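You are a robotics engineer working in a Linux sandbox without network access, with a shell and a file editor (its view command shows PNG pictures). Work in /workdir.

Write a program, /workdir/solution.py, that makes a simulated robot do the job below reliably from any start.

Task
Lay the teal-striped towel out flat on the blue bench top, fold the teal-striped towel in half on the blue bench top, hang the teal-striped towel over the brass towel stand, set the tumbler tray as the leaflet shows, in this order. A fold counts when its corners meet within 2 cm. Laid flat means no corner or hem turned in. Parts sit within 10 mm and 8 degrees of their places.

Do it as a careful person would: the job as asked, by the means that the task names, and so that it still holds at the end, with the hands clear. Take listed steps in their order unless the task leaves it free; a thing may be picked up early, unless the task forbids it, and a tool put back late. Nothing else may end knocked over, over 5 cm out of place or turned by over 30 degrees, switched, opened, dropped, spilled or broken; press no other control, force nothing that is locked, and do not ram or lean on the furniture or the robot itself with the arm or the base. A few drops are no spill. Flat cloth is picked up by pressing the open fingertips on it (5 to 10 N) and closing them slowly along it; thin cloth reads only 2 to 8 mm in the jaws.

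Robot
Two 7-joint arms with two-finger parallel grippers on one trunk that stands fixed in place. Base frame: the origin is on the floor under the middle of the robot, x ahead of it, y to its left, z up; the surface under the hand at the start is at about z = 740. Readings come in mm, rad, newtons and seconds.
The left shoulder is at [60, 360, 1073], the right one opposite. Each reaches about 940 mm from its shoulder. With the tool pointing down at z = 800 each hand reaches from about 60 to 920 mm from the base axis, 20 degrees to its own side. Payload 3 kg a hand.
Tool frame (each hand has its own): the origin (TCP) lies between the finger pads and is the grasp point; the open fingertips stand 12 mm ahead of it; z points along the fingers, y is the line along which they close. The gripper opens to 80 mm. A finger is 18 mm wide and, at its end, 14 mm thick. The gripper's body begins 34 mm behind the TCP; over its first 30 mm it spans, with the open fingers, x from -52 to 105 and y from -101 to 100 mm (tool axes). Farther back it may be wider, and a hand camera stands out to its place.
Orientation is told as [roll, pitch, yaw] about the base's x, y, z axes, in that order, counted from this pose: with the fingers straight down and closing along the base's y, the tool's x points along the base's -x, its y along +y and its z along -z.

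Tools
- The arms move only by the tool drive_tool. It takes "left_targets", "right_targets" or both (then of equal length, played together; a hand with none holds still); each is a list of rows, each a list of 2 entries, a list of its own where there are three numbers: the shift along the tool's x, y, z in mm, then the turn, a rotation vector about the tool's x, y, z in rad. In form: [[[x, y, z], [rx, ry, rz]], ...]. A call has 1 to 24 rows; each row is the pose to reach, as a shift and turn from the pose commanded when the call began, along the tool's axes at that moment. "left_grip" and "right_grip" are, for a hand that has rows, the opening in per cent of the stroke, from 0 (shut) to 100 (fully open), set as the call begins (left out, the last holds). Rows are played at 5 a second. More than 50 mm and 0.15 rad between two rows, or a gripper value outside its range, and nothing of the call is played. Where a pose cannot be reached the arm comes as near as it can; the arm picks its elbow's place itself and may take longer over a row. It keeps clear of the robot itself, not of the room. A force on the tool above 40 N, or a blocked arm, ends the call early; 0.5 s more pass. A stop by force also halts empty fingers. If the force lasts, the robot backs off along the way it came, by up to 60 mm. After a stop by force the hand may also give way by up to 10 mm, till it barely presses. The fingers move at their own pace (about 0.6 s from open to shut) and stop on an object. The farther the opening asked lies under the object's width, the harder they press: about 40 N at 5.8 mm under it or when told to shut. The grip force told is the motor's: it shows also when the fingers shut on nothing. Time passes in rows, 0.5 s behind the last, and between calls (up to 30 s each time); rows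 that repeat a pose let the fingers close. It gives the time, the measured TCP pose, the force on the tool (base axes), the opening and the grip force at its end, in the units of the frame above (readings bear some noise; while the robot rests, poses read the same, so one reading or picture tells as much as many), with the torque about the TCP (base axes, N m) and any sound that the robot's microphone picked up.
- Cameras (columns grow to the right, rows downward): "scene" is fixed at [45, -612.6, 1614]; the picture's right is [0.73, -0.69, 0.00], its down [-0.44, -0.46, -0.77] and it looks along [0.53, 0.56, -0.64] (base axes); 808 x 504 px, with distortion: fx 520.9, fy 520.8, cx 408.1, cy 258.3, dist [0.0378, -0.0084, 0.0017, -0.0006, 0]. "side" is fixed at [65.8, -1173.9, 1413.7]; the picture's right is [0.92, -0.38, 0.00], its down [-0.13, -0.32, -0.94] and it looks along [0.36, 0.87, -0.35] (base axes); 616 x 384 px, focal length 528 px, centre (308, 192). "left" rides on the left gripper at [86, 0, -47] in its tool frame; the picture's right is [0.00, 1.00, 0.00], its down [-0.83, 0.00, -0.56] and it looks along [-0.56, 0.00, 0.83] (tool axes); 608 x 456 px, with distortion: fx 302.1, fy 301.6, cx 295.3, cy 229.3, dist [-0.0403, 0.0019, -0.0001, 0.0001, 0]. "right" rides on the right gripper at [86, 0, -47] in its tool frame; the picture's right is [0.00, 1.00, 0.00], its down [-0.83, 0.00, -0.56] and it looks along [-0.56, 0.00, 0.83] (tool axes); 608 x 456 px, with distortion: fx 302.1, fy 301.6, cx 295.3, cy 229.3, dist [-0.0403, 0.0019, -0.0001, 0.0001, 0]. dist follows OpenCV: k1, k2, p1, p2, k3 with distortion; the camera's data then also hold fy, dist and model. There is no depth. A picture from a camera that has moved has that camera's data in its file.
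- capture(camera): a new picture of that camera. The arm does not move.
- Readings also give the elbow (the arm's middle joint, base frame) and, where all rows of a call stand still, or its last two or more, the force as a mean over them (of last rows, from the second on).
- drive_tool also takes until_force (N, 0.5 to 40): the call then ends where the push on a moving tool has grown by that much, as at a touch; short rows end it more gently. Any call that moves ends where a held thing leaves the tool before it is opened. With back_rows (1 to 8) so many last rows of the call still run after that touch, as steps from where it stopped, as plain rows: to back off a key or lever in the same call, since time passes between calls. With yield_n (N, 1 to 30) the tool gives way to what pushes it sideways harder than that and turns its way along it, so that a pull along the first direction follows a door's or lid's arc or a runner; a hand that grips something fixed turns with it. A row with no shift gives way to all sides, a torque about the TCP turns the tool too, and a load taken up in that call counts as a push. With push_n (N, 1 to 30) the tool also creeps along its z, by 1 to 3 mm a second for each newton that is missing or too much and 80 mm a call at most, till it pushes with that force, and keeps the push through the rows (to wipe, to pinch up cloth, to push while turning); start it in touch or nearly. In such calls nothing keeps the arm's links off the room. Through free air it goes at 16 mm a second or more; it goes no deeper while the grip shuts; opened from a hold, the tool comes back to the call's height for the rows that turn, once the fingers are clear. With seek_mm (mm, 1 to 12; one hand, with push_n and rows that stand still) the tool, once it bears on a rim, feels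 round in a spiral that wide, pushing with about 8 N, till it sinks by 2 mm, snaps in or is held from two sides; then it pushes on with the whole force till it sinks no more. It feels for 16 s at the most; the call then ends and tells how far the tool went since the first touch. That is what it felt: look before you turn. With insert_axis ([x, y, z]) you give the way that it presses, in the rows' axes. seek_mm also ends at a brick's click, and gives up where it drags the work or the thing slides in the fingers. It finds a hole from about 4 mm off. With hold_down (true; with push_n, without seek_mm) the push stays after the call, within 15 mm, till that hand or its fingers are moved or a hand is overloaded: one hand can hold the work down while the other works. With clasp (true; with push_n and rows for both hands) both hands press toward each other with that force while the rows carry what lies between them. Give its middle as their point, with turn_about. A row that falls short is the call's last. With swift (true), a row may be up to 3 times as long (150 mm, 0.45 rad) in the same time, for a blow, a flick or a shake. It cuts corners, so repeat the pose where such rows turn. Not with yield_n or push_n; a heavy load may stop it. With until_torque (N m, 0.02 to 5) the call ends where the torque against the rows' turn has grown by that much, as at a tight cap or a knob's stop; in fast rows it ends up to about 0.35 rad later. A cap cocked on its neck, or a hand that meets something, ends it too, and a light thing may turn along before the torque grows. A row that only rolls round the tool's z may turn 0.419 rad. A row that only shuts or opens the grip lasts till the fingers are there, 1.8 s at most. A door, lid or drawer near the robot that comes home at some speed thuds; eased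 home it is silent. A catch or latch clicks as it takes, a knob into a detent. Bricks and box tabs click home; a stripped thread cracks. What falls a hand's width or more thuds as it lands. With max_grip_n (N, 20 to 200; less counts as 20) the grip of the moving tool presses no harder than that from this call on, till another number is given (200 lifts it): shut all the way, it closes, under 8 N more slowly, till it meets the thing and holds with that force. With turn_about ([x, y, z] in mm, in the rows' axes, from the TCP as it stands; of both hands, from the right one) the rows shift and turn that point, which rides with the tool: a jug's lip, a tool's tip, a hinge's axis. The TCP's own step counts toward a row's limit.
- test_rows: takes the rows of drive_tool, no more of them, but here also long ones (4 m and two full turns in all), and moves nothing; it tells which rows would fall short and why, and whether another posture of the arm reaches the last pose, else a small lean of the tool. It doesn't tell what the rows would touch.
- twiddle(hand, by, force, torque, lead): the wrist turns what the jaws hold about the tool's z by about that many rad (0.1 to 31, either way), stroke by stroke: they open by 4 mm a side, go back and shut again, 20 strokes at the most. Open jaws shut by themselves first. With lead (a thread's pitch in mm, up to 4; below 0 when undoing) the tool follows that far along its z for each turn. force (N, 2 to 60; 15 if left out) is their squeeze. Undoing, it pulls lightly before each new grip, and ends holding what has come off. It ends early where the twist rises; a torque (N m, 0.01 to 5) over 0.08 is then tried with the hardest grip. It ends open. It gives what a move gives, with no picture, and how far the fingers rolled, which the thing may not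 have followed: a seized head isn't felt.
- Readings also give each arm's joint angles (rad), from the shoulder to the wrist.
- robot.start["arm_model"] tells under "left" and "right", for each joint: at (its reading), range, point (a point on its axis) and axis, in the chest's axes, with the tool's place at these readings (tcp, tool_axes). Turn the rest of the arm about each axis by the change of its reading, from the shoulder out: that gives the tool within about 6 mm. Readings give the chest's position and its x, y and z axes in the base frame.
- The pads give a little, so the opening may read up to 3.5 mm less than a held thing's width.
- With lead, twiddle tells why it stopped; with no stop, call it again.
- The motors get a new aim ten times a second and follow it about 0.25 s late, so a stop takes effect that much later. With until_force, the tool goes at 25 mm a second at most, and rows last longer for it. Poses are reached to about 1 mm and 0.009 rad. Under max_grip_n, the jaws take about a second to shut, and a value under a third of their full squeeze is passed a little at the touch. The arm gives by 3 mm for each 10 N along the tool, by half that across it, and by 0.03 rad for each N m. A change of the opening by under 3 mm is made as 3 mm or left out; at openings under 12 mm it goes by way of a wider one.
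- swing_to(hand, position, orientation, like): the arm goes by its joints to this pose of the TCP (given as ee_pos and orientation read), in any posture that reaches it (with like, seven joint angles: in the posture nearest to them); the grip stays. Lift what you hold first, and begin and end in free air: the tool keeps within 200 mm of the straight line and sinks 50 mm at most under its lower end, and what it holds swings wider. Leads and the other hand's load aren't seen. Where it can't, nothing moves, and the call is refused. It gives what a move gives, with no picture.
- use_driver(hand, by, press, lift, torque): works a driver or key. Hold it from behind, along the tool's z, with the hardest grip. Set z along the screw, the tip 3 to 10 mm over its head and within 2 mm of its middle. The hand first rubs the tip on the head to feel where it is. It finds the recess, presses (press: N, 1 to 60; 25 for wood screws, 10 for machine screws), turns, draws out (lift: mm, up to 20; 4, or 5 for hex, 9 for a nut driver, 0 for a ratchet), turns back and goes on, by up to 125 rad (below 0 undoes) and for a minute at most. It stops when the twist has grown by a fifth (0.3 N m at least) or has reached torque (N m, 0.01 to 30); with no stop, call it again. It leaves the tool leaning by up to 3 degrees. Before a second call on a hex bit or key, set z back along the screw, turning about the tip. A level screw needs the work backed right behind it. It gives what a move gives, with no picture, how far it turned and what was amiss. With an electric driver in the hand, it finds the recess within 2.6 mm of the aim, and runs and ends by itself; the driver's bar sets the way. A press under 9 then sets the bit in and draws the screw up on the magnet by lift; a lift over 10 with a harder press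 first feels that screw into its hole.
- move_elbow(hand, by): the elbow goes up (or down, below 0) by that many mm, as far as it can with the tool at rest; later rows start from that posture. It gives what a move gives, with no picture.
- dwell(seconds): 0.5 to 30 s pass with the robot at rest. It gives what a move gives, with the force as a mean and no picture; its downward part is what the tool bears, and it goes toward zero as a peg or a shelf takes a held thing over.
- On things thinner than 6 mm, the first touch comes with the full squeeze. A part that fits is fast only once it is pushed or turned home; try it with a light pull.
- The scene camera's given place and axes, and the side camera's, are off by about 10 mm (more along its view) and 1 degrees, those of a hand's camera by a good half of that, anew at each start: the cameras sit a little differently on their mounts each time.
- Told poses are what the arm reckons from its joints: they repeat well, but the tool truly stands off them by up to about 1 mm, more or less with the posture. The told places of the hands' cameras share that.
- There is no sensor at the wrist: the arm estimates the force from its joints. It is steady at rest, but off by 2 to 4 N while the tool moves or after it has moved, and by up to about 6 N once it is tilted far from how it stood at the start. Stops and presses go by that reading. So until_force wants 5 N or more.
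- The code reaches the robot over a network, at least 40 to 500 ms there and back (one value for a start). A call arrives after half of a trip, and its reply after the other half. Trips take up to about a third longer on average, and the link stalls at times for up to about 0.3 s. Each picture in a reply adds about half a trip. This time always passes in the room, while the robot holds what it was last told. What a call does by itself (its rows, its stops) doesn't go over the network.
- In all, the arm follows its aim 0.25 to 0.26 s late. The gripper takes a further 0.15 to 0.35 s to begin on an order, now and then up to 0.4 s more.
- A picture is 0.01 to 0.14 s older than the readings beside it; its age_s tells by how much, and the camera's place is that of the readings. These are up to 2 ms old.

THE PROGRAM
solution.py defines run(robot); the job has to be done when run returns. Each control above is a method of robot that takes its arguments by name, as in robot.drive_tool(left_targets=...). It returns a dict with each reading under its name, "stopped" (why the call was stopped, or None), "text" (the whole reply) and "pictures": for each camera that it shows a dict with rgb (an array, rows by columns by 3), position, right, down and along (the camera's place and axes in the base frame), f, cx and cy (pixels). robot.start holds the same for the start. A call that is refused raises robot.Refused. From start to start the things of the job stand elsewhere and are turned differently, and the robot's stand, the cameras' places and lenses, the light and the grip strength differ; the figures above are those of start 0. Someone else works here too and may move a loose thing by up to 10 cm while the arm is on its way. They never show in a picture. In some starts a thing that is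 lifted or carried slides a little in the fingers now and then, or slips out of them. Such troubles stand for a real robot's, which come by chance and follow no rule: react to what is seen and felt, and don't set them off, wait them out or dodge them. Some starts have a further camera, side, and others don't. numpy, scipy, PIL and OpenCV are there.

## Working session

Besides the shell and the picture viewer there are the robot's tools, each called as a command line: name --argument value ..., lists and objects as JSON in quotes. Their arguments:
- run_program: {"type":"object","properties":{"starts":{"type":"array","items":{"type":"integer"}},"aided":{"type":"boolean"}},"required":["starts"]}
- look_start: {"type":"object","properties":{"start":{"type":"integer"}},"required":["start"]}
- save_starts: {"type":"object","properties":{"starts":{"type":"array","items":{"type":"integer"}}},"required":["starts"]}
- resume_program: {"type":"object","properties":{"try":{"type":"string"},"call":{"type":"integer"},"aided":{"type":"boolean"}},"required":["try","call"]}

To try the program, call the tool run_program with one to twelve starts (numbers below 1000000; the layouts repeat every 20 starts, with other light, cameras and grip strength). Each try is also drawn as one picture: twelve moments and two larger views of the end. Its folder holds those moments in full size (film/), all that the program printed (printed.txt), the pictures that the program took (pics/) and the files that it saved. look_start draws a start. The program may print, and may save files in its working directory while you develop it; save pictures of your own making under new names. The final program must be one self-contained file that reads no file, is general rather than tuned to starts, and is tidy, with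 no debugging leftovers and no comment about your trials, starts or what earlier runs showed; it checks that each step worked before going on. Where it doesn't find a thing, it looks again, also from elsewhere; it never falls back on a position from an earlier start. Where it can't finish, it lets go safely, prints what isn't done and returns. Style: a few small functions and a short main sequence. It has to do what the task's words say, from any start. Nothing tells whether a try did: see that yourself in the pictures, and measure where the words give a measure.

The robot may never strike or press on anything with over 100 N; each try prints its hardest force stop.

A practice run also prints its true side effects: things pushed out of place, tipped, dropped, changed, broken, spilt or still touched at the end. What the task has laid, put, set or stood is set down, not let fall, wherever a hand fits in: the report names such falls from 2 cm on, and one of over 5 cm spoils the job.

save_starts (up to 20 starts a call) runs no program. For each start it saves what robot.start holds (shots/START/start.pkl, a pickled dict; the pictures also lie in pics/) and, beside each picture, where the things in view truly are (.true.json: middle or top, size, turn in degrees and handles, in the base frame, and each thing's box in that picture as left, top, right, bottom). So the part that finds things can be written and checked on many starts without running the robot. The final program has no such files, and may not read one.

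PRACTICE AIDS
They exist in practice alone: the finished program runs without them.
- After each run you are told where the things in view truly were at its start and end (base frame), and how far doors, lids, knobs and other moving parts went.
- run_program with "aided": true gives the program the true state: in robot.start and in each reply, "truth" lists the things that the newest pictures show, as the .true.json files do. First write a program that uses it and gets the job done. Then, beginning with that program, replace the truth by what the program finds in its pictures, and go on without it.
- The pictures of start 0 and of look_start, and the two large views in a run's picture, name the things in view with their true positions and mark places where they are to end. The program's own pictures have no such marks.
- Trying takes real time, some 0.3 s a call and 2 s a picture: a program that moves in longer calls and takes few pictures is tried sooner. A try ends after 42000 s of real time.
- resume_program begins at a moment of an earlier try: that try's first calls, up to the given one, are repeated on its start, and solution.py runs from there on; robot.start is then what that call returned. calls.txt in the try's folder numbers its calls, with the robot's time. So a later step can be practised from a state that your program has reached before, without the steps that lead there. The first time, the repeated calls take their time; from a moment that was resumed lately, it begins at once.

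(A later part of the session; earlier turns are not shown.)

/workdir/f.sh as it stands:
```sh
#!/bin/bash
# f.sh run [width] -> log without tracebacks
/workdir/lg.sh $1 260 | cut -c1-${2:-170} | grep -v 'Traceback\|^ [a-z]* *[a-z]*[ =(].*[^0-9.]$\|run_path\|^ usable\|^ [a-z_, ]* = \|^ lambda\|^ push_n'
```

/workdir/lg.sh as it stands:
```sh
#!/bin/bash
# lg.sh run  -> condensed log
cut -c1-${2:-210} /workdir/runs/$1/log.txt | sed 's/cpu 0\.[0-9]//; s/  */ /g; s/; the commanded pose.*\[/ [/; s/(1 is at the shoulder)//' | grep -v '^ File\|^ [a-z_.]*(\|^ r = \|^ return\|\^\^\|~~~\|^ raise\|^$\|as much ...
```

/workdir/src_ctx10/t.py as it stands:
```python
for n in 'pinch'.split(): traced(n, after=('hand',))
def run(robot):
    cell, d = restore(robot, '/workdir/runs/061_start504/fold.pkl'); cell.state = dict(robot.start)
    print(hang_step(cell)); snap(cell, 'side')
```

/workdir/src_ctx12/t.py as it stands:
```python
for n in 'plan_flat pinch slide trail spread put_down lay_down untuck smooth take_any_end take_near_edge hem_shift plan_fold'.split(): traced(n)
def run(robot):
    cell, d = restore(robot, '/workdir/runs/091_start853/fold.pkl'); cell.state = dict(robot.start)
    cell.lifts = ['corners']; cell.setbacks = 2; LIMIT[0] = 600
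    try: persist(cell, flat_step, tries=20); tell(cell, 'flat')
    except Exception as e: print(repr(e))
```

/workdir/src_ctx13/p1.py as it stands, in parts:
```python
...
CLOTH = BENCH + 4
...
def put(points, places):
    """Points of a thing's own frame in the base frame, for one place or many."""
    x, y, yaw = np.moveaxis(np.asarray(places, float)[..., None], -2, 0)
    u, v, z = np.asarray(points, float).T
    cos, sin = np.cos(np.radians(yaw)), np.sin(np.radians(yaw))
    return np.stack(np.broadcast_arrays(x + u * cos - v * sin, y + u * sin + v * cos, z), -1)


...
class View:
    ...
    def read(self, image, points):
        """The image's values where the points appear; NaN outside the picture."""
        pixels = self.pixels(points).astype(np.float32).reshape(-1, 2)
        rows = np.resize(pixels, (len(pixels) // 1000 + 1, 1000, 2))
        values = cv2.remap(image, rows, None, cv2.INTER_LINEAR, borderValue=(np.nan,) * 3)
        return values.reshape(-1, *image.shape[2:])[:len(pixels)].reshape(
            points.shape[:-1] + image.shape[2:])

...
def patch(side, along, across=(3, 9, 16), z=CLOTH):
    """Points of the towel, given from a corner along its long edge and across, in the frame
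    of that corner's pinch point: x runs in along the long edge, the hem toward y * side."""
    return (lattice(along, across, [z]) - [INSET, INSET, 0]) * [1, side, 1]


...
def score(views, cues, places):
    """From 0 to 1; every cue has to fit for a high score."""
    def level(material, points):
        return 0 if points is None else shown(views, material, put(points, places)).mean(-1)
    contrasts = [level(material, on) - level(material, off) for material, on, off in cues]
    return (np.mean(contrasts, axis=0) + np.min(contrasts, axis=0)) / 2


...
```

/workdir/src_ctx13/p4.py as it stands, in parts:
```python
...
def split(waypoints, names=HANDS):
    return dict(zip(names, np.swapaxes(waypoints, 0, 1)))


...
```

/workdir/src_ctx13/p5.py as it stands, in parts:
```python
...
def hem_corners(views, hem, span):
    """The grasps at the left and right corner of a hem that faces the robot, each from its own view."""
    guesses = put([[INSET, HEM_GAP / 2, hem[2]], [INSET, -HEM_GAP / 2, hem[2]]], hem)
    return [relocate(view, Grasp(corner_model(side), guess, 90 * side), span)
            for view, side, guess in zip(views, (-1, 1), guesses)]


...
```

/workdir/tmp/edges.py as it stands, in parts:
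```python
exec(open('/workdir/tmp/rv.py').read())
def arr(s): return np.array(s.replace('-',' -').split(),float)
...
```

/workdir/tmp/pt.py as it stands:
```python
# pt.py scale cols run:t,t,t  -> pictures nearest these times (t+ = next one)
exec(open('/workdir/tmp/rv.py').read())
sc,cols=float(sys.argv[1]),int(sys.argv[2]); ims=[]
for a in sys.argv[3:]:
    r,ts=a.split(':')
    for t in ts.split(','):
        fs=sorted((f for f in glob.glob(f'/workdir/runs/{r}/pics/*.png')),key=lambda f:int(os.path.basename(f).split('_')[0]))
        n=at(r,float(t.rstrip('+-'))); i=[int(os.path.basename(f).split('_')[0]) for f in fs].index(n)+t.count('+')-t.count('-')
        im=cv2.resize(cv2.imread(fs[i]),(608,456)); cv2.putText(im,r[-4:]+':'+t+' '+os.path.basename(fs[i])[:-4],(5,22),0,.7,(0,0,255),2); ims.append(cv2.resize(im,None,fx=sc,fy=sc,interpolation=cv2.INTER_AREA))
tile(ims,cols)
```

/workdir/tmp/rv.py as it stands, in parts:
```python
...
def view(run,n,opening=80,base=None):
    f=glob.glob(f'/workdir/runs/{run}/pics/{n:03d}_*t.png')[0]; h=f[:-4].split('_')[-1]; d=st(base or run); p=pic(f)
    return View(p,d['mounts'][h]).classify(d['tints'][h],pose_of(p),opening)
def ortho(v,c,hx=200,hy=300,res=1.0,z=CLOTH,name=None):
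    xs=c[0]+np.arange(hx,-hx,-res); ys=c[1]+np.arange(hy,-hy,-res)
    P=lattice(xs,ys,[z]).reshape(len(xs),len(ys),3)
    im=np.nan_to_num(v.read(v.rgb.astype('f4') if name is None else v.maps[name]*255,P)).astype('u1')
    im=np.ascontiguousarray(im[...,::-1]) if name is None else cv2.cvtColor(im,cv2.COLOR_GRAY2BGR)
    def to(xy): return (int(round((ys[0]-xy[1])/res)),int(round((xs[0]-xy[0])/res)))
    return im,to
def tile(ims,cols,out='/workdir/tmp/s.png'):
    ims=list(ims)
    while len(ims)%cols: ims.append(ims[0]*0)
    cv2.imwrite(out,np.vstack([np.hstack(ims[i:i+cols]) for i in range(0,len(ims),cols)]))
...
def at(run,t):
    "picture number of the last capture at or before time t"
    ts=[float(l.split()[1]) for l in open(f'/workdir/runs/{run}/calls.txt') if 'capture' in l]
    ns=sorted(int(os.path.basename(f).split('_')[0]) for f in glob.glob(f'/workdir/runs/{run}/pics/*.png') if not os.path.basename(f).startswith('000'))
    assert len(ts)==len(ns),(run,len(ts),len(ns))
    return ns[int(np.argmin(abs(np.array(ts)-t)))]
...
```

View /workdir/runs/105_start1103/film.png

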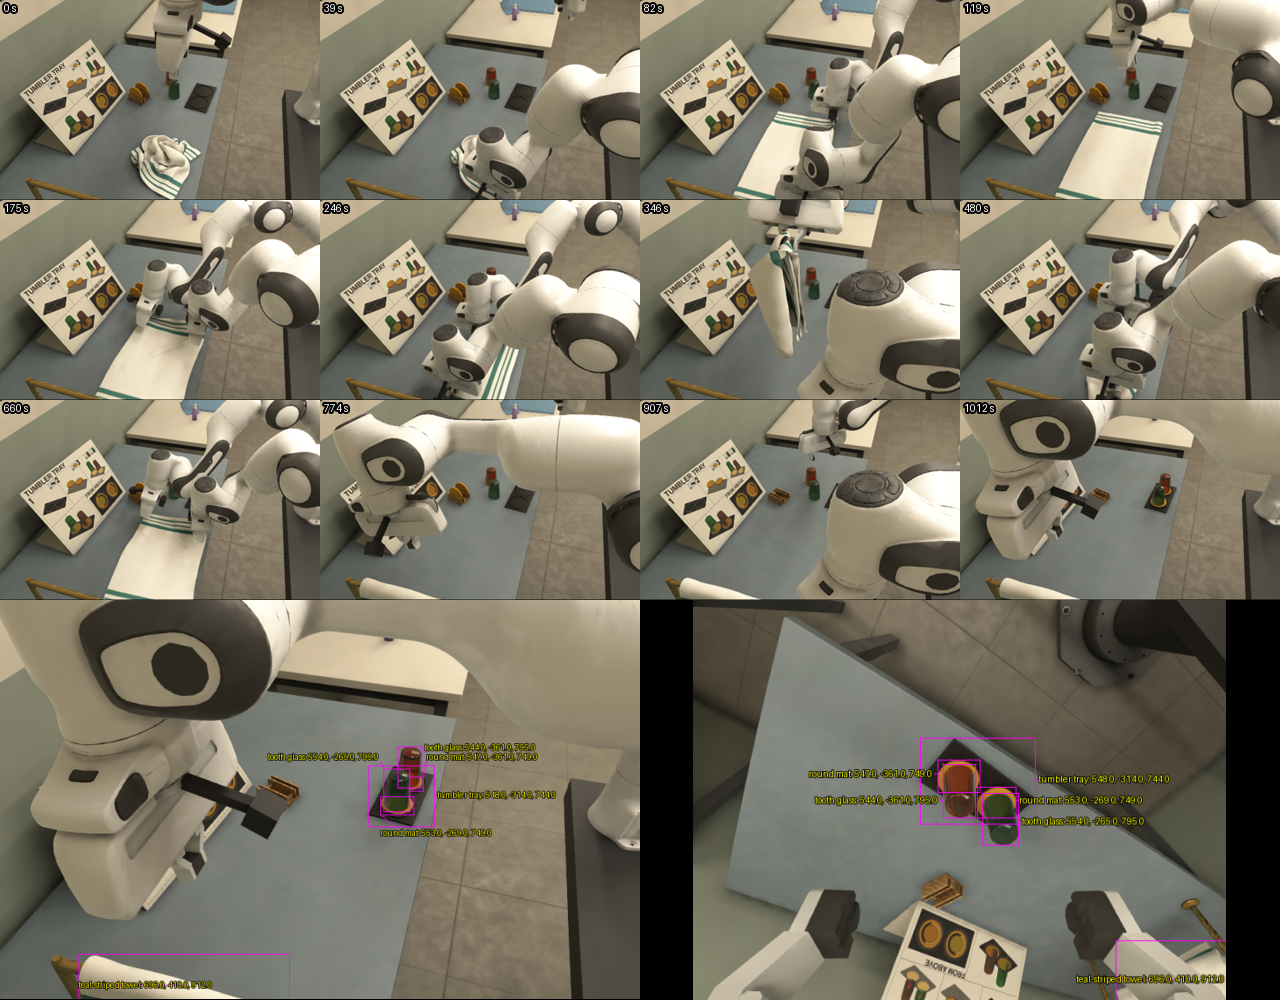

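```bash
cd /workdir && grep -n "" runs/105_start1103/log.txt | sed -n '/245.8/,/305.4/p' | cut -c1-330 | head -70; sed -n '/^ *1[1-9][0-9]/p' runs/105_start1103/calls.txt | cut -c1-150 | awk '$0 ~ /2[3-9][0-9]\./' | head -50
```

```text
71:[245.8] pinch right  L [673. 247. 760.   0.  -0. -95.] 9.2 R [664. -12. 759.   0.   0.  93.] 12.4 cpu 0.1
72:    no reach: left hand would fall short: row 6, 7 (row 6: the arm would meet the other arm; short by 67.0 mm and 0.0 rad; another posture of the arm reaches the last pose) right hand would fall short: row 4, 5, 6, 7 (row 4: the arm would meet the other arm; short by 40.0 m
73:    no reach: left hand would fall short: row 6, 7 (row 6: the arm would meet the other arm; short by 67.0 mm and 0.0 rad; another posture of the arm reaches the last pose) right hand would fall short: row 4, 5, 6, 7 (row 4: the arm would meet the other arm; short by 40.0 m
74:    no reach: left hand would fall short: row 6, 7 (row 6: the arm would meet the other arm; short by 67.0 mm and 0.0 rad; another posture of the arm reaches the last pose) right hand would fall short: row 4, 5, 6, 7 (row 4: the arm would meet the other arm; short by 40.0 m
75:[257.6] SETBACK an arm did not reach its pose hang_step>carry>move
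76:[257.6] Traceback (most recent call last):
77:  File "solution.py", line 1654, in persist
78:    if step(cell, *args):
79:       ~~~~^^^^^^^^^^^^^
80:  File "solution.py", line 1412, in hang_step
81:    carry(cell, path[:4], least=5, hold=3)
82:    ~~~~~^^^^^^^^^^^^^^^^^^^^^^^^^^^^^^^^^
83:  File "solution.py", line 775, in carry
84:    touched = cell.move(split(waypoints), step=step, **options)
85:  File "solution.py", line 549, in move
86:    raise OutOfReach("an arm did not reach its pose")
87:<run_path>.OutOfReach: an arm did not reach its pose
88:
89:    locate teal [616. 229.   0.] 120 -> [600.3 157.8  20.2] 0.47
90:[288.1] SETBACK the towel is not where it was seen hang_step>upper_corners>hem_corners>relocate
91:[288.1] Traceback (most recent call last):
92:  File "solution.py", line 1654, in persist
93:    if step(cell, *args):
94:       ~~~~^^^^^^^^^^^^^
95:  File "solution.py", line 1405, in hang_step
96:    view, upper = upper_corners(cell)
97:                  ~~~~~~~~~~~~~^^^^^^
98:  File "solution.py", line 1330, in upper_corners
99:    return view, hem_corners([view, view], cell.towel, 120)
100:                 ~~~~~~~~~~~^^^^^^^^^^^^^^^^^^^^^^^^^^^^^^^
101:  File "solution.py", line 1284, in hem_corners
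102:    return [relocate(view, Grasp(corner_model(side), guess, 90 * side), span)
103:            ~~~~~~~~^^^^^^^^^^^^^^^^^^^^^^^^^^^^^^^^^^^^^^^^^^^^^^^^^^^^^^^^^
104:  File "solution.py", line 817, in relocate
105:    raise Setback("the towel is not where it was seen")
106:<run_path>.Setback: the towel is not where it was seen
107:
108:[294.0] lay_down  L [ 706.  100. 1087.    0.   16.    0.] 0.0 R [ 420. -449. 1120.    0.    0.   32.] 79.6 cpu 0.0
109:    locate teal [616. 229.   0.] 120 -> [607.3 164.8   9.7] 0.52
110:    locate teal [616. -29.   0.] 120 -> [585.2  80.2  10.2] 0.20
111:[299.6] SETBACK the towel is not where it was seen hang_step>upper_corners>hem_corners>relocate
112:[299.6] Traceback (most recent call last):
113:  File "solution.py", line 1654, in persist
114:    if step(cell, *args):
115:       ~~~~^^^^^^^^^^^^^
116:  File "solution.py", line 1405, in hang_step
117:    view, upper = upper_corners(cell)
118:                  ~~~~~~~~~~~~~^^^^^^
119:  File "solution.py", line 1330, in upper_corners
120:    return view, hem_corners([view, view], cell.towel, 120)
121:                 ~~~~~~~~~~~^^^^^^^^^^^^^^^^^^^^^^^^^^^^^^^
122:  File "solution.py", line 1284, in hem_corners
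123:    return [relocate(view, Grasp(corner_model(side), guess, 90 * side), span)
124:            ~~~~~~~~^^^^^^^^^^^^^^^^^^^^^^^^^^^^^^^^^^^^^^^^^^^^^^^^^^^^^^^^^
125:  File "solution.py", line 817, in relocate
126:    raise Setback("the towel is not where it was seen")
127:<run_path>.Setback: the towel is not where it was seen
128:
129:[305.4] lay_down  L [ 609.  100. 1116.   -0.    2.    0.] 0.0 R [ 420. -451. 1120.    0.   -0.   32.] 79.6 cpu 0.0
121 230.0 s test_rows
122 233.8 s drive_tool
123 234.3 s capture
124 236.3 s drive_tool
125 240.3 s drive_tool
126 241.7 s drive_tool
127 245.8 s drive_tool
128 246.2 s test_rows
129 246.6 s test_rows
130 247.1 s test_rows
131 247.6 s test_rows
132 252.2 s drive_tool
133 257.6 s drive_tool
134 258.2 s capture
135 258.9 s capture
136 259.7 s capture
137 262.9 s dwell
138 267.2 s drive_tool
139 269.4 s drive_tool
140 271.2 s drive_tool
141 273.2 s drive_tool
142 274.4 s drive_tool
143 274.8 s test_rows
144 279.8 s drive_tool
145 280.3 s test_rows
146 285.3 s drive_tool
147 288.1 s swing_to
148 288.5 s capture
149 289.3 s capture
150 290.1 s capture
151 290.8 s capture
152 294.0 s dwell
153 294.4 s test_rows
154 296.5 s drive_tool
155 297.0 s test_rows
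156 299.6 s drive_tool
```

```bash
cd /workdir && grep -n "" runs/105_start1103/log.txt | sed -n '/736.3/,/782.0/p' | cut -c1-330 | head -40; grep -l "carried" runs/*/log.txt | while read f; do echo $f $(grep carried $f | tail -1); done | awk -F'start' '{split($2,a,"/"); print a[1]%20, $0}' | sort -n | awk '$1==3||$1==1||$1==4||$1==14' | tail -40
```

```text
303:[736.3] pinch right  L [659. 263. 760.   0.  -0. -93.] 12.4 R [658.   3. 759.  -0.  -0.  94.] 12.8 cpu 0.2
304:    no reach: left hand would fall short: row 6 (row 6: the arm would meet the other arm; short by 69.0 mm and 0.0 rad; another posture of the arm reaches the last pose) right hand would fall short: row 4, 5, 6, 7 (row 4: the arm would meet the other arm; short by 39.0 mm a
305:    no reach: left hand would fall short: row 6 (row 6: the arm would meet the other arm; short by 69.0 mm and 0.0 rad; another posture of the arm reaches the last pose) right hand would fall short: row 4, 5, 6, 7 (row 4: the arm would meet the other arm; short by 39.0 mm a
306:    no reach: left hand would fall short: row 6 (row 6: the arm would meet the other arm; short by 69.0 mm and 0.0 rad; another posture of the arm reaches the last pose) right hand would fall short: row 4, 5, 6, 7 (row 4: the arm would meet the other arm; short by 39.0 mm a
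307:    no reach: right hand would fall short: row 5 (row 5: the arm is stretched; short by 4.0 mm and 0.0 rad; no clear posture reaches the last pose from here)
308:    no reach: right hand would fall short: row 5 (row 5: the arm is stretched; short by 4.0 mm and 0.0 rad; no clear posture reaches the last pose from here)
309:    no reach: right hand would fall short: row 5 (row 5: the arm is stretched; short by 4.0 mm and 0.0 rad; no clear posture reaches the last pose from here)
310:[748.8] carried 8.4 8.0 [ 561.  252. 1185.   75.    0.  -20.]
311:[777.8] hangs 1.00
312:[777.8] CHECKPOINT hang
313:[782.0] towel done ['corners', 'diagonal', 'diagonal', 'edge'] 5
1 runs/096_start1001/log.txt [775.4] carried 8.4 9.5 [ 476. 256. 1193. 45. -0. -7.]
1 runs/105_start1101/log.txt [204.8] carried 10.2 9.3 [ 476. 255. 1194. 45. -0. -7.]
3 runs/096_start1003/log.txt [244.2] carried 13.3 12.2 [ 560. 252. 1185. 75. -0. -20.]
3 runs/105_start1103/log.txt [748.8] carried 8.4 8.0 [ 561. 252. 1185. 75. 0. -20.]
4 runs/096_start1004/log.txt [175.9] carried 8.2 7.9 [ 432. 303. 1191. 60. 0. -0.]
14 runs/105_start1114/log.txt [197.6] carried 8.5 8.9 [ 474. 256. 1194. 45. 0. -7.]
```

```bash
cd /workdir && cat src/t.py; for s in 1100 1101 1105 1108 1109 1111 1112 1114 1116 1117 1119; do echo $s $(grep carried runs/105_start$s/log.txt | tail -1) $(grep "fold error" runs/105_start$s/log.txt | tail -1); done; python3 tmp/pt.py 1 3 105_start1103:258.2,258.9,259.7
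```

```text
import os, re
N = int(re.findall(r'start(\d+)', os.getcwd())[-1])
CASE = {714: ('088', 'left', [454, 175, -95]), 603: ('068', 'left', [551, 218, -102]), 712: ('088', 'right', [514, -7, 91]), 1008: ('096', 'right', [325, -81, 65])}[N]
VAR = [(12, 36, 0, 0), (7, 36, 8, 0), (7, 50, 8, 0), (12, 50, 14, 0)]   # force, opening, across, along
def run(robot):
    np.set_printoptions(precision=1)
    cell, d = restore(robot, '/workdir/runs/%s_start%d/survey.pkl' % (CASE[0], N)); cell.state = dict(robot.start)
    hand = CASE[1]; side = SIDE[hand]; grasp = Grasp(tip_model(side), np.array(CASE[2], float), 0)
    for force, opening, across, along in VAR:
        cell.move({hand: approach(hand, grasp.place)[:1]}, opening, hold=2)
        grasp = relocate(cell.look(hand), grasp, 30)
        place = put([[along, side * across, grasp.place[2]]], grasp.place)[0]
        way = approach(hand, place)
        cell.move({hand: way[1:2]}); cell.move({hand: way[2:3]}, step=3, until_force=10); f0 = cell.state[hand + '_contact_force'][2]
        press(cell, hand, [(0, 0)], opening, force, hold=2); z1, f1 = cell.pose(hand)[2], cell.state[hand + '_contact_force'][2]; snap(cell, hand)
        press(cell, hand, [(0, 0)], 0, force, step=6, hold=3, max_grip_n=200); snap(cell, hand)
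        tell(cell, (force, opening, across, along), grasp.place, 'f0', f0, 'z1 f1', z1, f1, 'end', cell.pose(hand)[2], cell.state[hand + '_contact_force'][2], 'WIDTH', cell.width(hand))
        if cell.width(hand) > 2.5: return
        cell.move({hand: [backed_off(cell.pose(hand), 40)]}, opening)
1100 [270.3] carried 9.2 8.7 [ 380. 255. 1194. 45. 0. -0.] [231.5] fold error [-7. -2. -9. -4.] [324. 98. -1.]
1101 [204.8] carried 10.2 9.3 [ 476. 255. 1194. 45. -0. -7.] [169.3] fold error [-6. 0. -6. -8.] [391. 114. -1.]
1105 [245.7] carried 8.1 8.1 [ 330. 105. 1195. 45. 0. -0.] [206.8] fold error [ -5. 1. -10. -1.] [282. -30. -0.]
1108 [237.5] carried 8.4 9.9 [ 328. 208. 1195. 45. 0. -1.] [196.2] fold error [ -7. 0. -10. -1.] [279. 52. -2.]
1109 [555.9] carried 11.0 8.4 [ 334. 306. 1194. 45. 0. 0.] [514.9] fold error [-2. 8. -7. 0.] [325. 188. -0.]
1111 [202.3] carried 8.4 8.1 [ 342. 301. 1195. 45. 0. 1.] [164.6] fold error [ -3. 4. -11. -0.] [319. 169. -1.]
1112 [193.0] carried 8.0 8.8 [ 434. 304. 1189. 60. -0. 0.] [155.6] fold error [-6. 4. -7. -5.] [349. 147. -1.]
1114 [197.6] carried 8.5 8.9 [ 474. 256. 1194. 45. 0. -7.] [159.4] fold error [-5. 5. -9. -1.] [401. 119. -0.]
1116 [273.3] carried 8.2 8.6 [ 383. 257. 1194. 45. 0. -1.] [231.6] fold error [ -8. -0. -11. -5.] [292. 74. 1.]
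1117 [210.9] carried 8.1 7.8 [ 435. 302. 1190. 60. 0. -1.] [170.6] fold error [ -8. 4. -12. -1.] [352. 173. 0.]
1119 [727.2] carried 8.1 8.4 [ 329. 158. 1194. 45. 0. -1.] [692.1] fold error [ -2. 1. -11. 0.] [276. 24. -1.]
```

View /workdir/tmp/s.png

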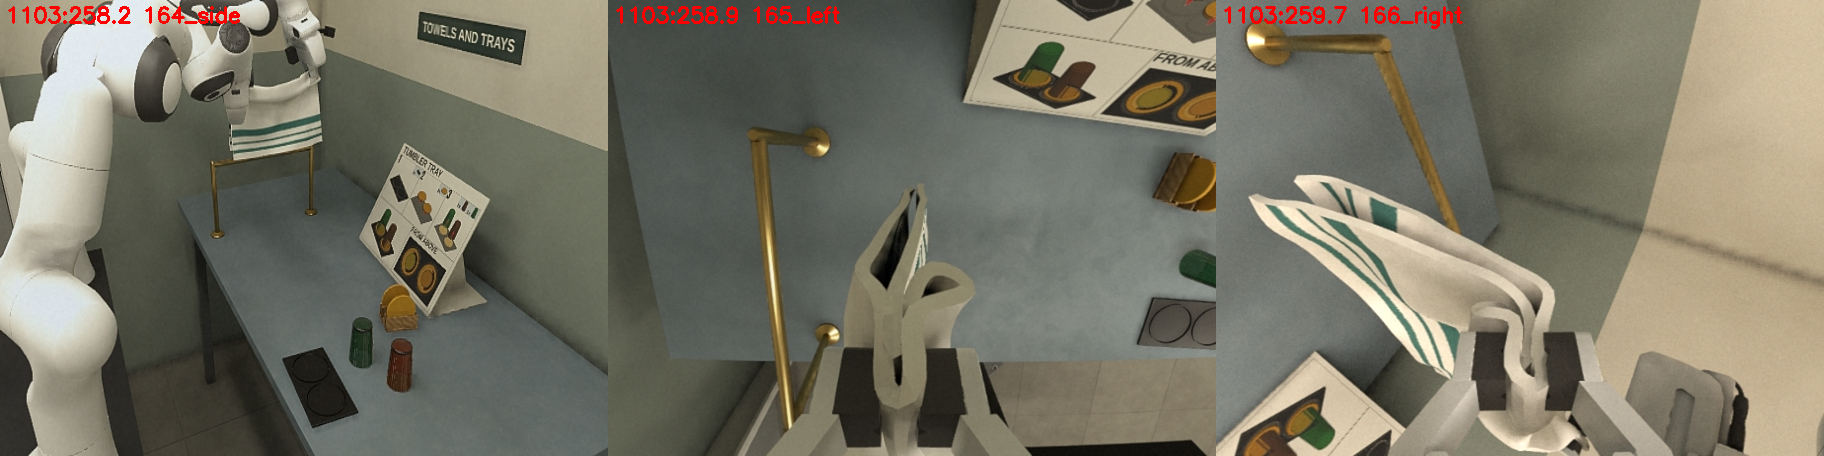

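```bash
cd /workdir && ./f.sh 105_start1111 230 | grep -v "posture" | sed -n '/towel done/,$p' | head -70
```

```text
[234.2] towel done ['corners'] 0
 search tray or mat -> [ 303.9 -230.7 88.3] 0.78
 locate mat [ 302. -278. 0.] 24 -> [0. 0. 0.] 0.00
 locate mat [ 476. -109. 23.] 12 -> [ 474.5 -110.4 23.4] 0.91
[248.6] pick_up mat L [ 420. 450. 1120. -0. 0. -33.] 79.8 R [ 474. -111. 920. -0. 0. 24.] 5.2 
[255.5] set_down L [ 419. 450. 1120. -0. 0. -33.] 79.8 R [ 309. -288. 799. 43. 0. 30.] 5.2 
[261.9] lay_mat L [ 420. 450. 1119. -0. 0. -33.] 79.8 R [ 317. -302. 878. 43. 0. 30.] 76.0 
 search tray or mat -> [ 305. -231.1 88.3] 0.77
 locate mat [ 304. -278. 0.] 24 -> [ 306.6 -281.8 0. ] 0.76
 [273.4] stop/sound: stopped in row 13 (right hand): the force on the tool passed its limit at 49 N (the readings are from after the stop) []
[273.4] touch 12.2 [ 0. 15.]
 [274.6] stop/sound: stopped in row 2 (right hand): the force on the tool passed its limit at 54 N (the readings are from after the stop) []
 [276.0] stop/sound: stopped in row 2 (right hand): the force on the tool passed its limit at 40 N (the readings are from after the stop) []
[276.0] SETBACK stopped in row 2 (right hand): the force on the tool passed its limit at 40 N (the readings are from after the stop); th mat_step>slide>touch_down>press>move
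[277.5] lay_down L [ 420. 450. 1120. -0. 0. -33.] 79.8 R [ 308. -277. 766. 0. 15. 65.] 0.6 
 search tray or mat -> [ 305.6 -232.3 87.5] 0.80
 locate mat [ 304. -279. 0.] 24 -> [ 307.8 -281.1 0. ] 0.91
 [293.3] stop/sound: stopped in row 13 (right hand): the force on the tool passed its limit at 40 N (the readings are from after the stop) []
[293.3] touch 12.2 [ 0. 15.]
 [294.5] stop/sound: stopped in row 2 (right hand): the force on the tool passed its limit at 40 N (the readings are from after the stop) []
 [295.7] stop/sound: stopped in row 2 (right hand): the force on the tool passed its limit at 47 N (the readings are from after the stop) []
[295.7] SETBACK stopped in row 2 (right hand): the force on the tool passed its limit at 47 N (the readings are from after the stop); th mat_step>slide>touch_down>press>move
[299.2] lay_down L [ 420. 450. 1120. -0. 0. -33.] 79.8 R [ 311. -276. 766. 0. 15. 65.] 0.0 
 search tray or mat -> [ 304.2 -230.8 87.5] 0.74
 locate mat [ 302. -278. 0.] 24 -> [ 305.1 -274.9 0. ] 0.64
 search tray or mat -> [ 304. -232.2 87.7] 0.74
 locate mat [ 306. -185. 0.] 24 -> [0. 0. 0.] 0.00
 locate mat [ 476. -109. 23.] 12 -> [ 469. -112. 25.2] 0.15
 locate mat [ 493. -149. 23.] 12 -> [ 492.9 -150. 23.3] 0.93
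[325.2] pick_up mat L [ 420. 450. 1120. -0. 0. -33.] 79.8 R [ 492. -149. 920. 0. 0. 23.] 5.2 
[332.0] set_down L [ 420. 450. 1120. -0. 0. -33.] 79.8 R [ 312. -195. 799. 43. -0. 30.] 5.2 
[338.0] lay_mat L [ 420. 450. 1119. -0. 0. -33.] 79.8 R [ 320. -209. 879. 43. -0. 30.] 76.0 
 search tray or mat -> [ 304.3 -231.6 87.8] 0.73
 locate mat [ 306. -185. 0.] 24 -> [ 307.5 -183.9 0. ] 0.64
 search tray or mat -> [ 304.3 -231.8 88.3] 0.72
 search green -> [ 529.5 -266.1 318. ] 0.62
 search green -> [ 515. -253.7 352.6] 0.85
 search green -> [ 508.3 -247.6 -4.7] 0.86
 locate green [ 515. -254. 30.] 15 -> [ 516.8 -255.9 46.9] 0.83
[360.2] pick_up green L [ 420. 450. 1120. -0. 0. -33.] 79.8 R [ 516. -256. 853. -0. 15. 30.] 51.0 
[366.6] set_down L [ 419. 450. 1120. -0. 0. -33.] 79.8 R [ 306. -186. 816. 0. 15. 30.] 51.0 
 search tray or mat -> [ 304.3 -231.6 87.6] 0.69
 search green -> [ 327. -204.1 318.6] 0.60
 search green -> [ 311.9 -187.9 293.3] 0.79
 search green -> [ 305.1 -180.8 289.5] 0.78
 locate green [ 305. -181. 30.] 15 -> [ 305.1 -187.5 52. ] 0.82
 search tray or mat -> [ 304.5 -230.9 88.2] 0.69
 search brown -> [ 511.4 -368. 316.6] 0.62
 search brown -> [ 497.1 -355.3 344.3] 0.86
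 search brown -> [ 492.2 -346.8 279. ] 0.84
 locate brown [ 497. -355. 30.] 15 -> [ 497.1 -358.1 10. ] 0.86
[399.5] pick_up brown L [ 420. 450. 1119. -0. 0. -33.] 79.8 R [ 497. -358. 854. 0. 20. 30.] 50.5 
[406.0] set_down L [ 420. 450. 1119. -0. 0. -33.] 79.8 R [ 303. -278. 815. 0. 19. -30.] 50.5 
 search tray or mat -> [ 304.7 -231.6 88.4] 0.64
 search brown -> [ 320.5 -293.1 135.4] 0.75
 search brown -> [ 310. -282.7 297.6] 0.88
 search brown -> [ 303.9 -276.7 293.1] 0.87
 locate brown [ 304. -277. -30.] 15 -> [ 304. -276.4 -49.3] 0.87
 search tray or mat -> [ 304.6 -232. 88.4] 0.65
 search green -> [ 327.2 -203.2 318.5] 0.60
 search green -> [ 311.9 -187.6 295.1] 0.79
 search green -> [ 305.2 -180.7 289.1] 0.79
 locate green [ 312. -188. 30.] 15 -> [ 304. -184.8 14.3] 0.84
[429.6] tray done 2
[434.7] hangs 1.00
```

```bash
cd /workdir && ./f.sh 105_start1119 200 | grep -v "posture\|locate" | sed -n '1,/291.2/p' | head -70
```

```text
[ 9.3] CHECKPOINT survey
[ 18.9] flat [0.89, 0.85, 0.46, 0.47] [287. 302. 302. 287.] [324. 124. 327. -87. 330. 121. 371. -94.]
[ 18.9] plan_flat corners [446. -4. 0.] L [ 334. 2. 1134. 0. 9. 0.] 0.0 R [ 420. -450. 1120. -0. -0. 33.] 80.0 
[ 28.7] touch 3.9 [0. 0.]
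[ 36.0] pinch left L [326. 121. 756. 0. -0. -94.] 4.7 R [ 420. -450. 1120. -0. -0. 33.] 80.0 
[ 47.0] touch 4.0 [-0. 0.]
[ 50.9] pinch right L [339. 166. 826. -1. 0. -90.] 4.0 R [331. -84. 756. 0. -0. 65.] 4.0 
[ 50.9] take_near_edge L [339. 166. 826. -1. 0. -90.] 4.0 R [331. -84. 756. 0. -0. 65.] 4.0 
[ 67.1] spread L [344. 215. 773. 0. 31. -90.] 3.7 R [ 344. -220. 772. -0. 2. 90.] 3.1 
[ 77.7] flat [0.9, 0.62, 0.86, 0.8] [42. 32. 5. 42.] [ 317. 171. 328. -236. 567. 216. 576. -219.]
[ 77.7] blunt [6. 7. 5. 5.]
[ 85.8] touch 3.6 [-0. 30.]
[ 89.5] slide left L [313. 162. 843. -0. 30. -65.] 0.0 R [ 420. -448. 1122. -0. -0. 32.] 80.0 
[ 89.5] smooth left L [313. 162. 843. -0. 30. -65.] 0.0 R [ 420. -448. 1122. -0. -0. 32.] 80.0 
[ 94.8] flat [0.94, 0.92, 0.86, 0.82] [0. 4. 0. 4.] [ 294. 209. 325. -231. 551. 227. 578. -215.]
[ 94.8] blunt [3. 6. 5. 3.]
[ 94.8] CHECKPOINT flat
[ 98.9] hem_shift [-0. 80.] L [ 416. -162. 1087. 0. 9. -0.] 0.0 R [ 420. -450. 1120. -0. 0. 32.] 80.0 
[108.0] touch 4.6 [-0. 0.]
[112.3] slide left L [444. -30. 853. -0. 0. -65.] 70.1 R [ 420. -450. 1120. 0. 0. 32.] 80.0 
[116.3] hem_shift L [ 416. -83. 1086. 0. 9. 0.] 0.0 R [ 420. -450. 1120. -0. -0. 32.] 80.0 
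[123.5] touch 4.2 [ 0. -0.]
[126.4] pinch left L [ 326. -141. 755. 0. -0. -1.] 5.9 R [ 420. -450. 1120. -0. -0. 32.] 80.0 
[137.8] touch 3.6 [ 0. 10.]
[141.7] pinch right L [ 331. -119. 796. -18. -0. -1.] 5.9 R [ 568. -144. 757. 0. 10. 180.] 4.7 
[141.7] plan_fold [280. 16. 0.] L [ 331. -119. 796. -18. -0. -1.] 5.9 R [ 568. -144. 757. 0. 10. 180.] 4.7 
[156.2] lower [280. 16. 0.] [282. 22. -1.] [2. 2.] 257.0
[170.2] fold error [-7. 2. -6. 37.] [282. 22. -1.]
[179.2] touch 6.8 [ 1. -0.]
[184.0] pinch left L [303. 144. 758. 1. -0. -88.] 4.7 R [ 418. -450. 1120. 0. -0. 32.] 80.0 
[193.8] touch 7.4 [-0. 0.]
[201.1] missed right [298. -86. 759. -0. -0. 61.] [297. -87. -29.] 0.0
[210.7] touch 7.2 [-0. -0.]
[214.4] pinch right L [303. 144. 760. 1. -0. -88.] 4.3 R [283. -98. 758. -0. -0. 85.] 6.8 
[214.4] plan_fold [280. 16. 0.] L [303. 144. 760. 1. -0. -88.] 4.3 R [283. -98. 758. -0. -0. 85.] 6.8 
[228.3] plan_fold [280. 16. 0.] L [396. 144. 860. 0. -0. -90.] 4.3 R [ 397. -110. 859. 0. -0. 90.] 6.5 
[241.8] plan_fold [280. 16. 0.] L [395. 144. 860. 0. -0. -90.] 4.3 R [ 396. -110. 859. -0. 0. 90.] 6.5 
[255.4] SETBACK a corner of the hem stays turned in fold_step>check_fold>fold_over>lay_lower_half
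[266.0] put_down L [373. 143. 807. -0. 0. -90.] 44.3 R [ 374. -109. 808. -0. -0. 90.] 44.6 
[266.0] lay_down L [373. 143. 807. -0. 0. -90.] 44.3 R [ 374. -109. 808. -0. -0. 90.] 44.6 
[281.7] SETBACK the towel's hem was not found fold_step>find_hem
[285.3] lay_down L [ 291. -138. 1087. 0. 16. 0.] 0.0 R [ 419. -450. 1121. -0. -0. 32.] 80.0 
[287.6] SETBACK the towel's hem was not found fold_step>find_hem
[291.2] lay_down L [ 207. -138. 1080. -0. 2. 0.] 0.0 R [ 421. -450. 1120. 0. 0. 33.] 80.0 
```

```bash
cd /workdir && python3 tmp/pt.py 1 3 105_start1119:155.5,156.2,170.2,190,228,241; sed -n '/1[56][0-9]\.[0-9] s/p' runs/105_start1119/calls.txt | cut -c1-200
```

```text
96 153.1 s drive_tool
97 156.2 s drive_tool
98 156.3 s capture
99 156.5 s capture
100 159.1 s drive_tool
101 160.7 s drive_tool
102 161.8 s drive_tool
103 162.0 s test_rows
104 165.4 s drive_tool
105 165.5 s test_rows
106 169.0 s drive_tool
```

View /workdir/tmp/s.png

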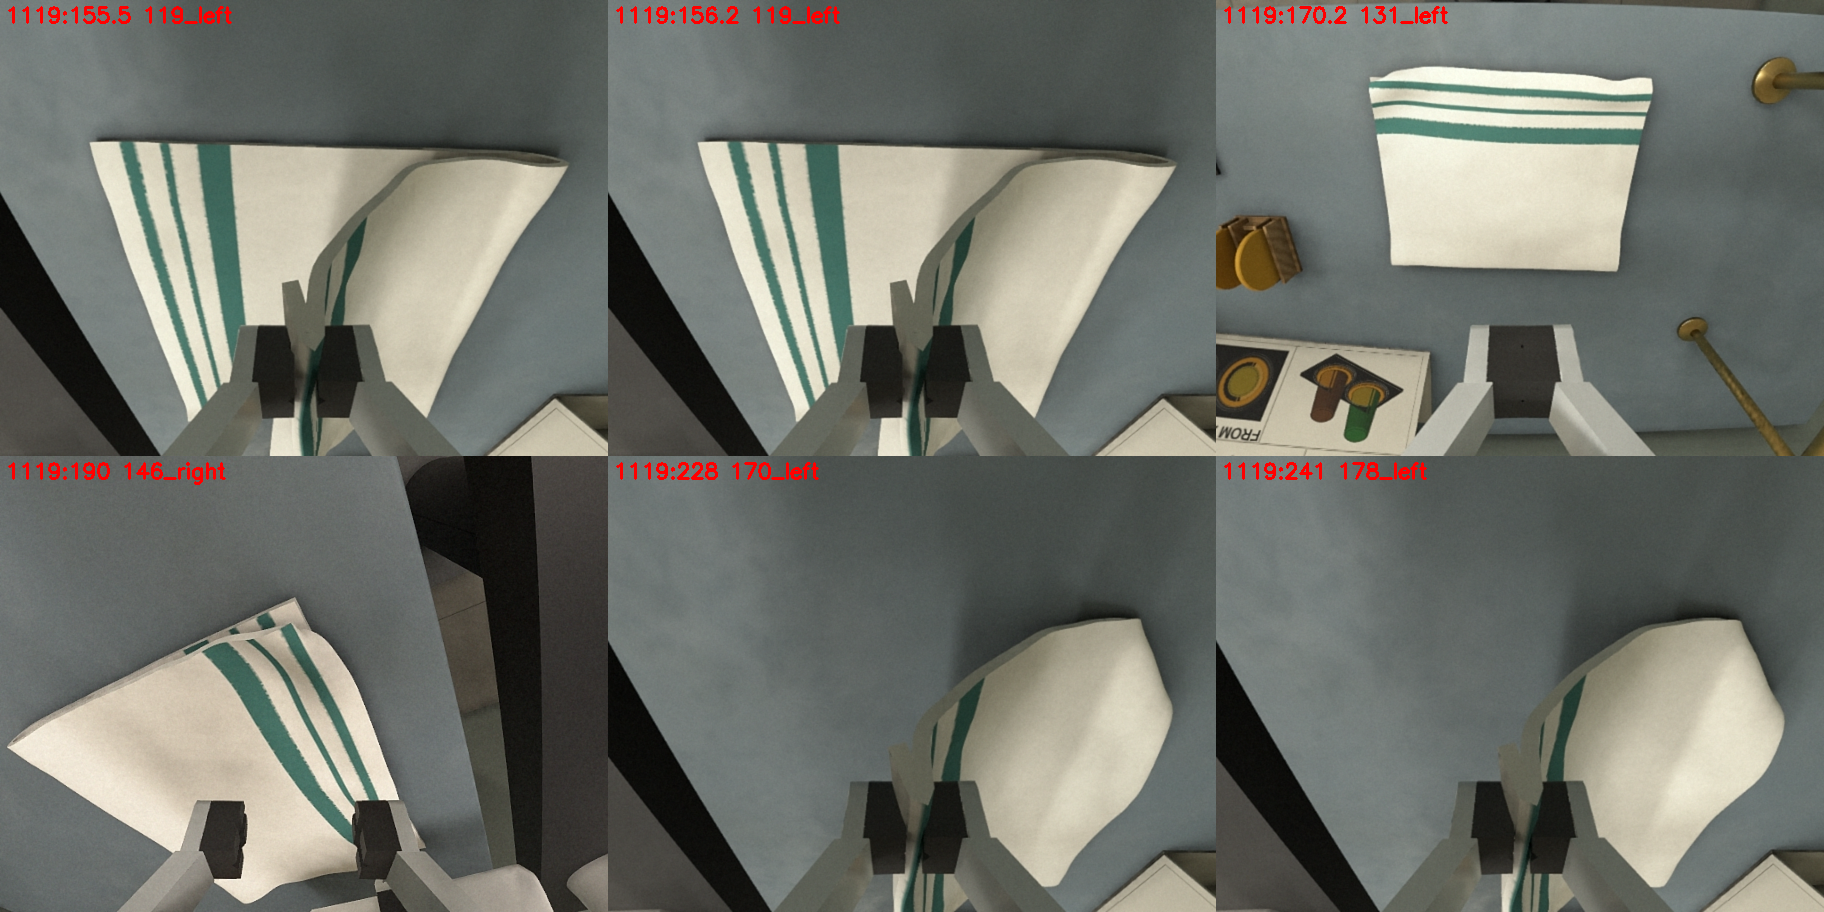

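```bash
cd /workdir && cat tmp/rv.py; grep -B3 "fold error" runs/105_start1119/log.txt | head -8; grep -h "fold error" runs/0[6-9]*/log.txt runs/1*/log.txt | wc -l; grep "fold error" runs/0[6-9]*/log.txt runs/1*/log.txt | python3 -c "
import sys,re,numpy as np
for l in sys.stdin:
    v=np.array(re.findall(r'error \[([^\]]*)\]',l)[0].split(),float).reshape(2,2)
    if np.linalg.norm(v,axis=1).max()>=14: print(l.strip())"
```

```text
# offline views of run pictures
import pickle,time,glob,json,sys
exec(''.join(open(f).read() for f in sorted(glob.glob('/workdir/src/p[1-9].py'))))
np.set_printoptions(precision=1,suppress=True,linewidth=200)
sys.path.insert(0,'/workdir'); from lib0 import pic
NOM=np.array([[0,1,0],[-0.829,0,-0.559],[-0.559,0,0.829]]).T
def pose_of(p):
    R=np.column_stack([p[k] for k in('right','down','along')])@NOM.T
    return np.r_[p['position']-R@CAMERA,Rotation.from_matrix(R@np.diag([-1,1,-1])).as_euler('xyz',degrees=True)]
def st(run): return pickle.load(open(f'/workdir/runs/{run}/survey.pkl','rb'))
def view(run,n,opening=80,base=None):
    f=glob.glob(f'/workdir/runs/{run}/pics/{n:03d}_*t.png')[0]; h=f[:-4].split('_')[-1]; d=st(base or run); p=pic(f)
    return View(p,d['mounts'][h]).classify(d['tints'][h],pose_of(p),opening)
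def ortho(v,c,hx=200,hy=300,res=1.0,z=CLOTH,name=None):
    xs=c[0]+np.arange(hx,-hx,-res); ys=c[1]+np.arange(hy,-hy,-res)
    P=lattice(xs,ys,[z]).reshape(len(xs),len(ys),3)
    im=np.nan_to_num(v.read(v.rgb.astype('f4') if name is None else v.maps[name]*255,P)).astype('u1')
    im=np.ascontiguousarray(im[...,::-1]) if name is None else cv2.cvtColor(im,cv2.COLOR_GRAY2BGR)
    def to(xy): return (int(round((ys[0]-xy[1])/res)),int(round((xs[0]-xy[0])/res)))
    return im,to
def tile(ims,cols,out='/workdir/tmp/s.png'):
    ims=list(ims)
    while len(ims)%cols: ims.append(ims[0]*0)
    cv2.imwrite(out,np.vstack([np.hstack(ims[i:i+cols]) for i in range(0,len(ims),cols)]))
import re,os
def at(run,t):
    "picture number of the last capture at or before time t"
    ts=[float(l.split()[1]) for l in open(f'/workdir/runs/{run}/calls.txt') if 'capture' in l]
    ns=sorted(int(os.path.basename(f).split('_')[0]) for f in glob.glob(f'/workdir/runs/{run}/pics/*.png') if not os.path.basename(f).startswith('000'))
    assert len(ts)==len(ns),(run,len(ts),len(ns))
    return ns[int(np.argmin(abs(np.array(ts)-t)))]
def flats(pattern):
    for f in sorted(glob.glob(f'/workdir/runs/{pattern}/log.txt')):
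        run=f.split('/')[-2]
        for l in open(f):
            m=re.match(r'\[ *([\d.]+)\] flat \[(.*?)\] \[(.*?)\] \[(.*?)\]',l)
            if m: yield run,float(m[1]),np.array(eval(m[2])),np.array(m[3].split(),float),np.array(m[4].split(),float).reshape(4,2)
[156.2] lower [280.  16.   0.] [282.  22.  -1.] [2. 2.] 257.0
    locate teal [304. 150.  -1.] 120 -> [296.8 152.2  -0.9] 0.82
    locate teal [ 300. -107.   -1.] 120 -> [293.9 -69.7 -24.5] 0.53
[170.2] fold error [-7.  2. -6. 37.] [282.  22.  -1.]
--
    [691.1] posture driv left [ 290.   23. 1117.] [-0.  2. -0.] off -142 [0.1, -0.6, 0.7, 2.4, 0.5, 1.3, 0.6]
    locate teal [298. 153.  -1.] 120 -> [295.4 152.6   1.1] 0.72
    locate teal [ 295. -105.   -1.] 120 -> [ 284.4 -104.2   -8.3] 0.86
101
runs/068_start610/log.txt:[133.6] fold error [-16.   5.  -4.  -2.] [287. -25.  -3.]
runs/091_start847/log.txt:[153.7] fold error [ -4.   5. -18.  -2.]
runs/091_start853/log.txt:[156.3] fold error [ -3.   4. -15.  -2.]
runs/091_start893/log.txt:[183.3] fold error [ -7.   1. -13.  -6.]
runs/091_start907/log.txt:[167.0] fold error [ -3.   1. -14.  -1.]
runs/091_start913/log.txt:[219.6] fold error [ -6.   3. -17.  -2.]
runs/096_start1001/log.txt:[218.2] fold error [ -8.  -0. -17.  -4.] [400. 119.  -1.]
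runs/096_start1001/log.txt:[275.1] fold error [-11.   6. -17.  -3.] [397. 112.   0.]
runs/096_start1001/log.txt:[736.9] fold error [-10.   2.  -6.  13.] [400. 115.  -2.]
runs/096_start1005/log.txt:[181.3] fold error [ -9.   1. -17.  -3.] [280. -28.  -0.]
runs/096_start1011/log.txt:[439.1] fold error [-10.   5. -18.  -2.] [329. 174.   0.]
runs/096_start1011/log.txt:[500.8] fold error [ -9.   9. -16.  -1.] [330. 169.   1.]
runs/096_start1011/log.txt:[906.3] fold error [ -2.   1. -14.  -3.] [321. 163.   2.]
runs/105_start1119/log.txt:[170.2] fold error [-7.  2. -6. 37.] [282.  22.  -1.]
```

```bash
cd /workdir && cat > tmp/f1.py <<'E'
exec(open('/workdir/tmp/rv.py').read())
cases=[]
for f in sorted(glob.glob('/workdir/runs/105*/log.txt')):
    run=f.split('/')[-2]; L=open(f).read().split('\n')
    for i,l in enumerate(L):
        m=re.match(r'\[ *([\d.]+)\] fold error \[(.*?)\] \[(.*?)\]',l)
        if m: cases.append((run,float(m[1]),np.array(m[2].split(),float),np.array(m[3].split(),float)))
ims=[]
for run,t,err,hem in cases:
    v=view(run,at(run,t-.05),0)
    g=hem_corners([v,v],hem,120)
    im,to=ortho(v,hem[:2]+[30,0],70,180,0.8,CLOTH+3)
    for k,(gr,side) in enumerate(zip(g,(-1,1))):
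        P=put(patch(side,[0,60],[0,40]),gr.place); cv2.polylines(im,[np.array([to(P[i]) for i in (1,0,2)])],False,(0,0,255),1)
        low=gr.place[:2]-err[2*k:2*k+2]; P=put(patch(side,[0,60],[0,40]),[*low,hem[2]]); cv2.polylines(im,[np.array([to(P[i]) for i in (1,0,2)])],False,(255,0,0),1)
        s=score([v],gr.model.cues,gr.place); cv2.putText(im,'%.2f'%s,to(gr.place),0,.4,(0,0,255))
    cv2.putText(im,run[-4:]+' %d'%t,(5,12),0,.4,(0,0,255)); ims.append(im)
tile(ims,4)
E
python3 tmp/f1.py
```

```text
(no output)
```

View /workdir/tmp/s.png

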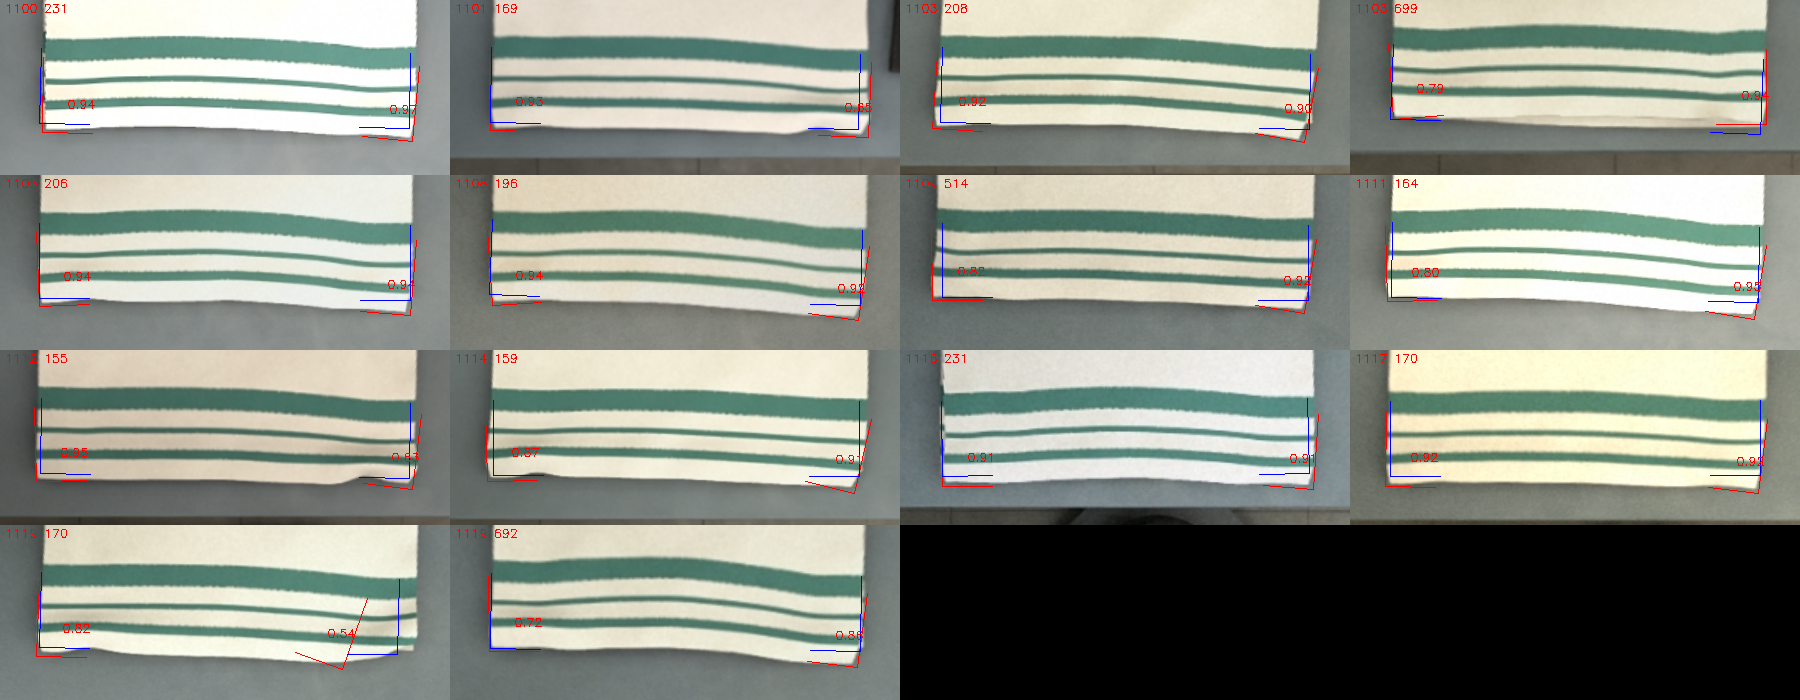

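```bash
cd /workdir && cat > tmp/f2.py <<'E'
exec(open('/workdir/tmp/rv.py').read())
ims=[]
for run,t,hem in (('105_start1119',170.2,[282,22,-1]),('105_start1112',155.6,[349,147,-1]),('105_start1101',169.3,[391,114,-1]),('105_start1103',699.3,[485,142,-2])):
    v=view(run,at(run,t-.05),0); hem=np.array(hem,float)
    for name in (None,'cloth','bench','stripe'):
        ims.append(ortho(v,hem[:2]+[30,0],70,180,0.8,CLOTH+3,name)[0])
tile(ims,4)
E
python3 tmp/f2.py
```

```text
(no output)
```

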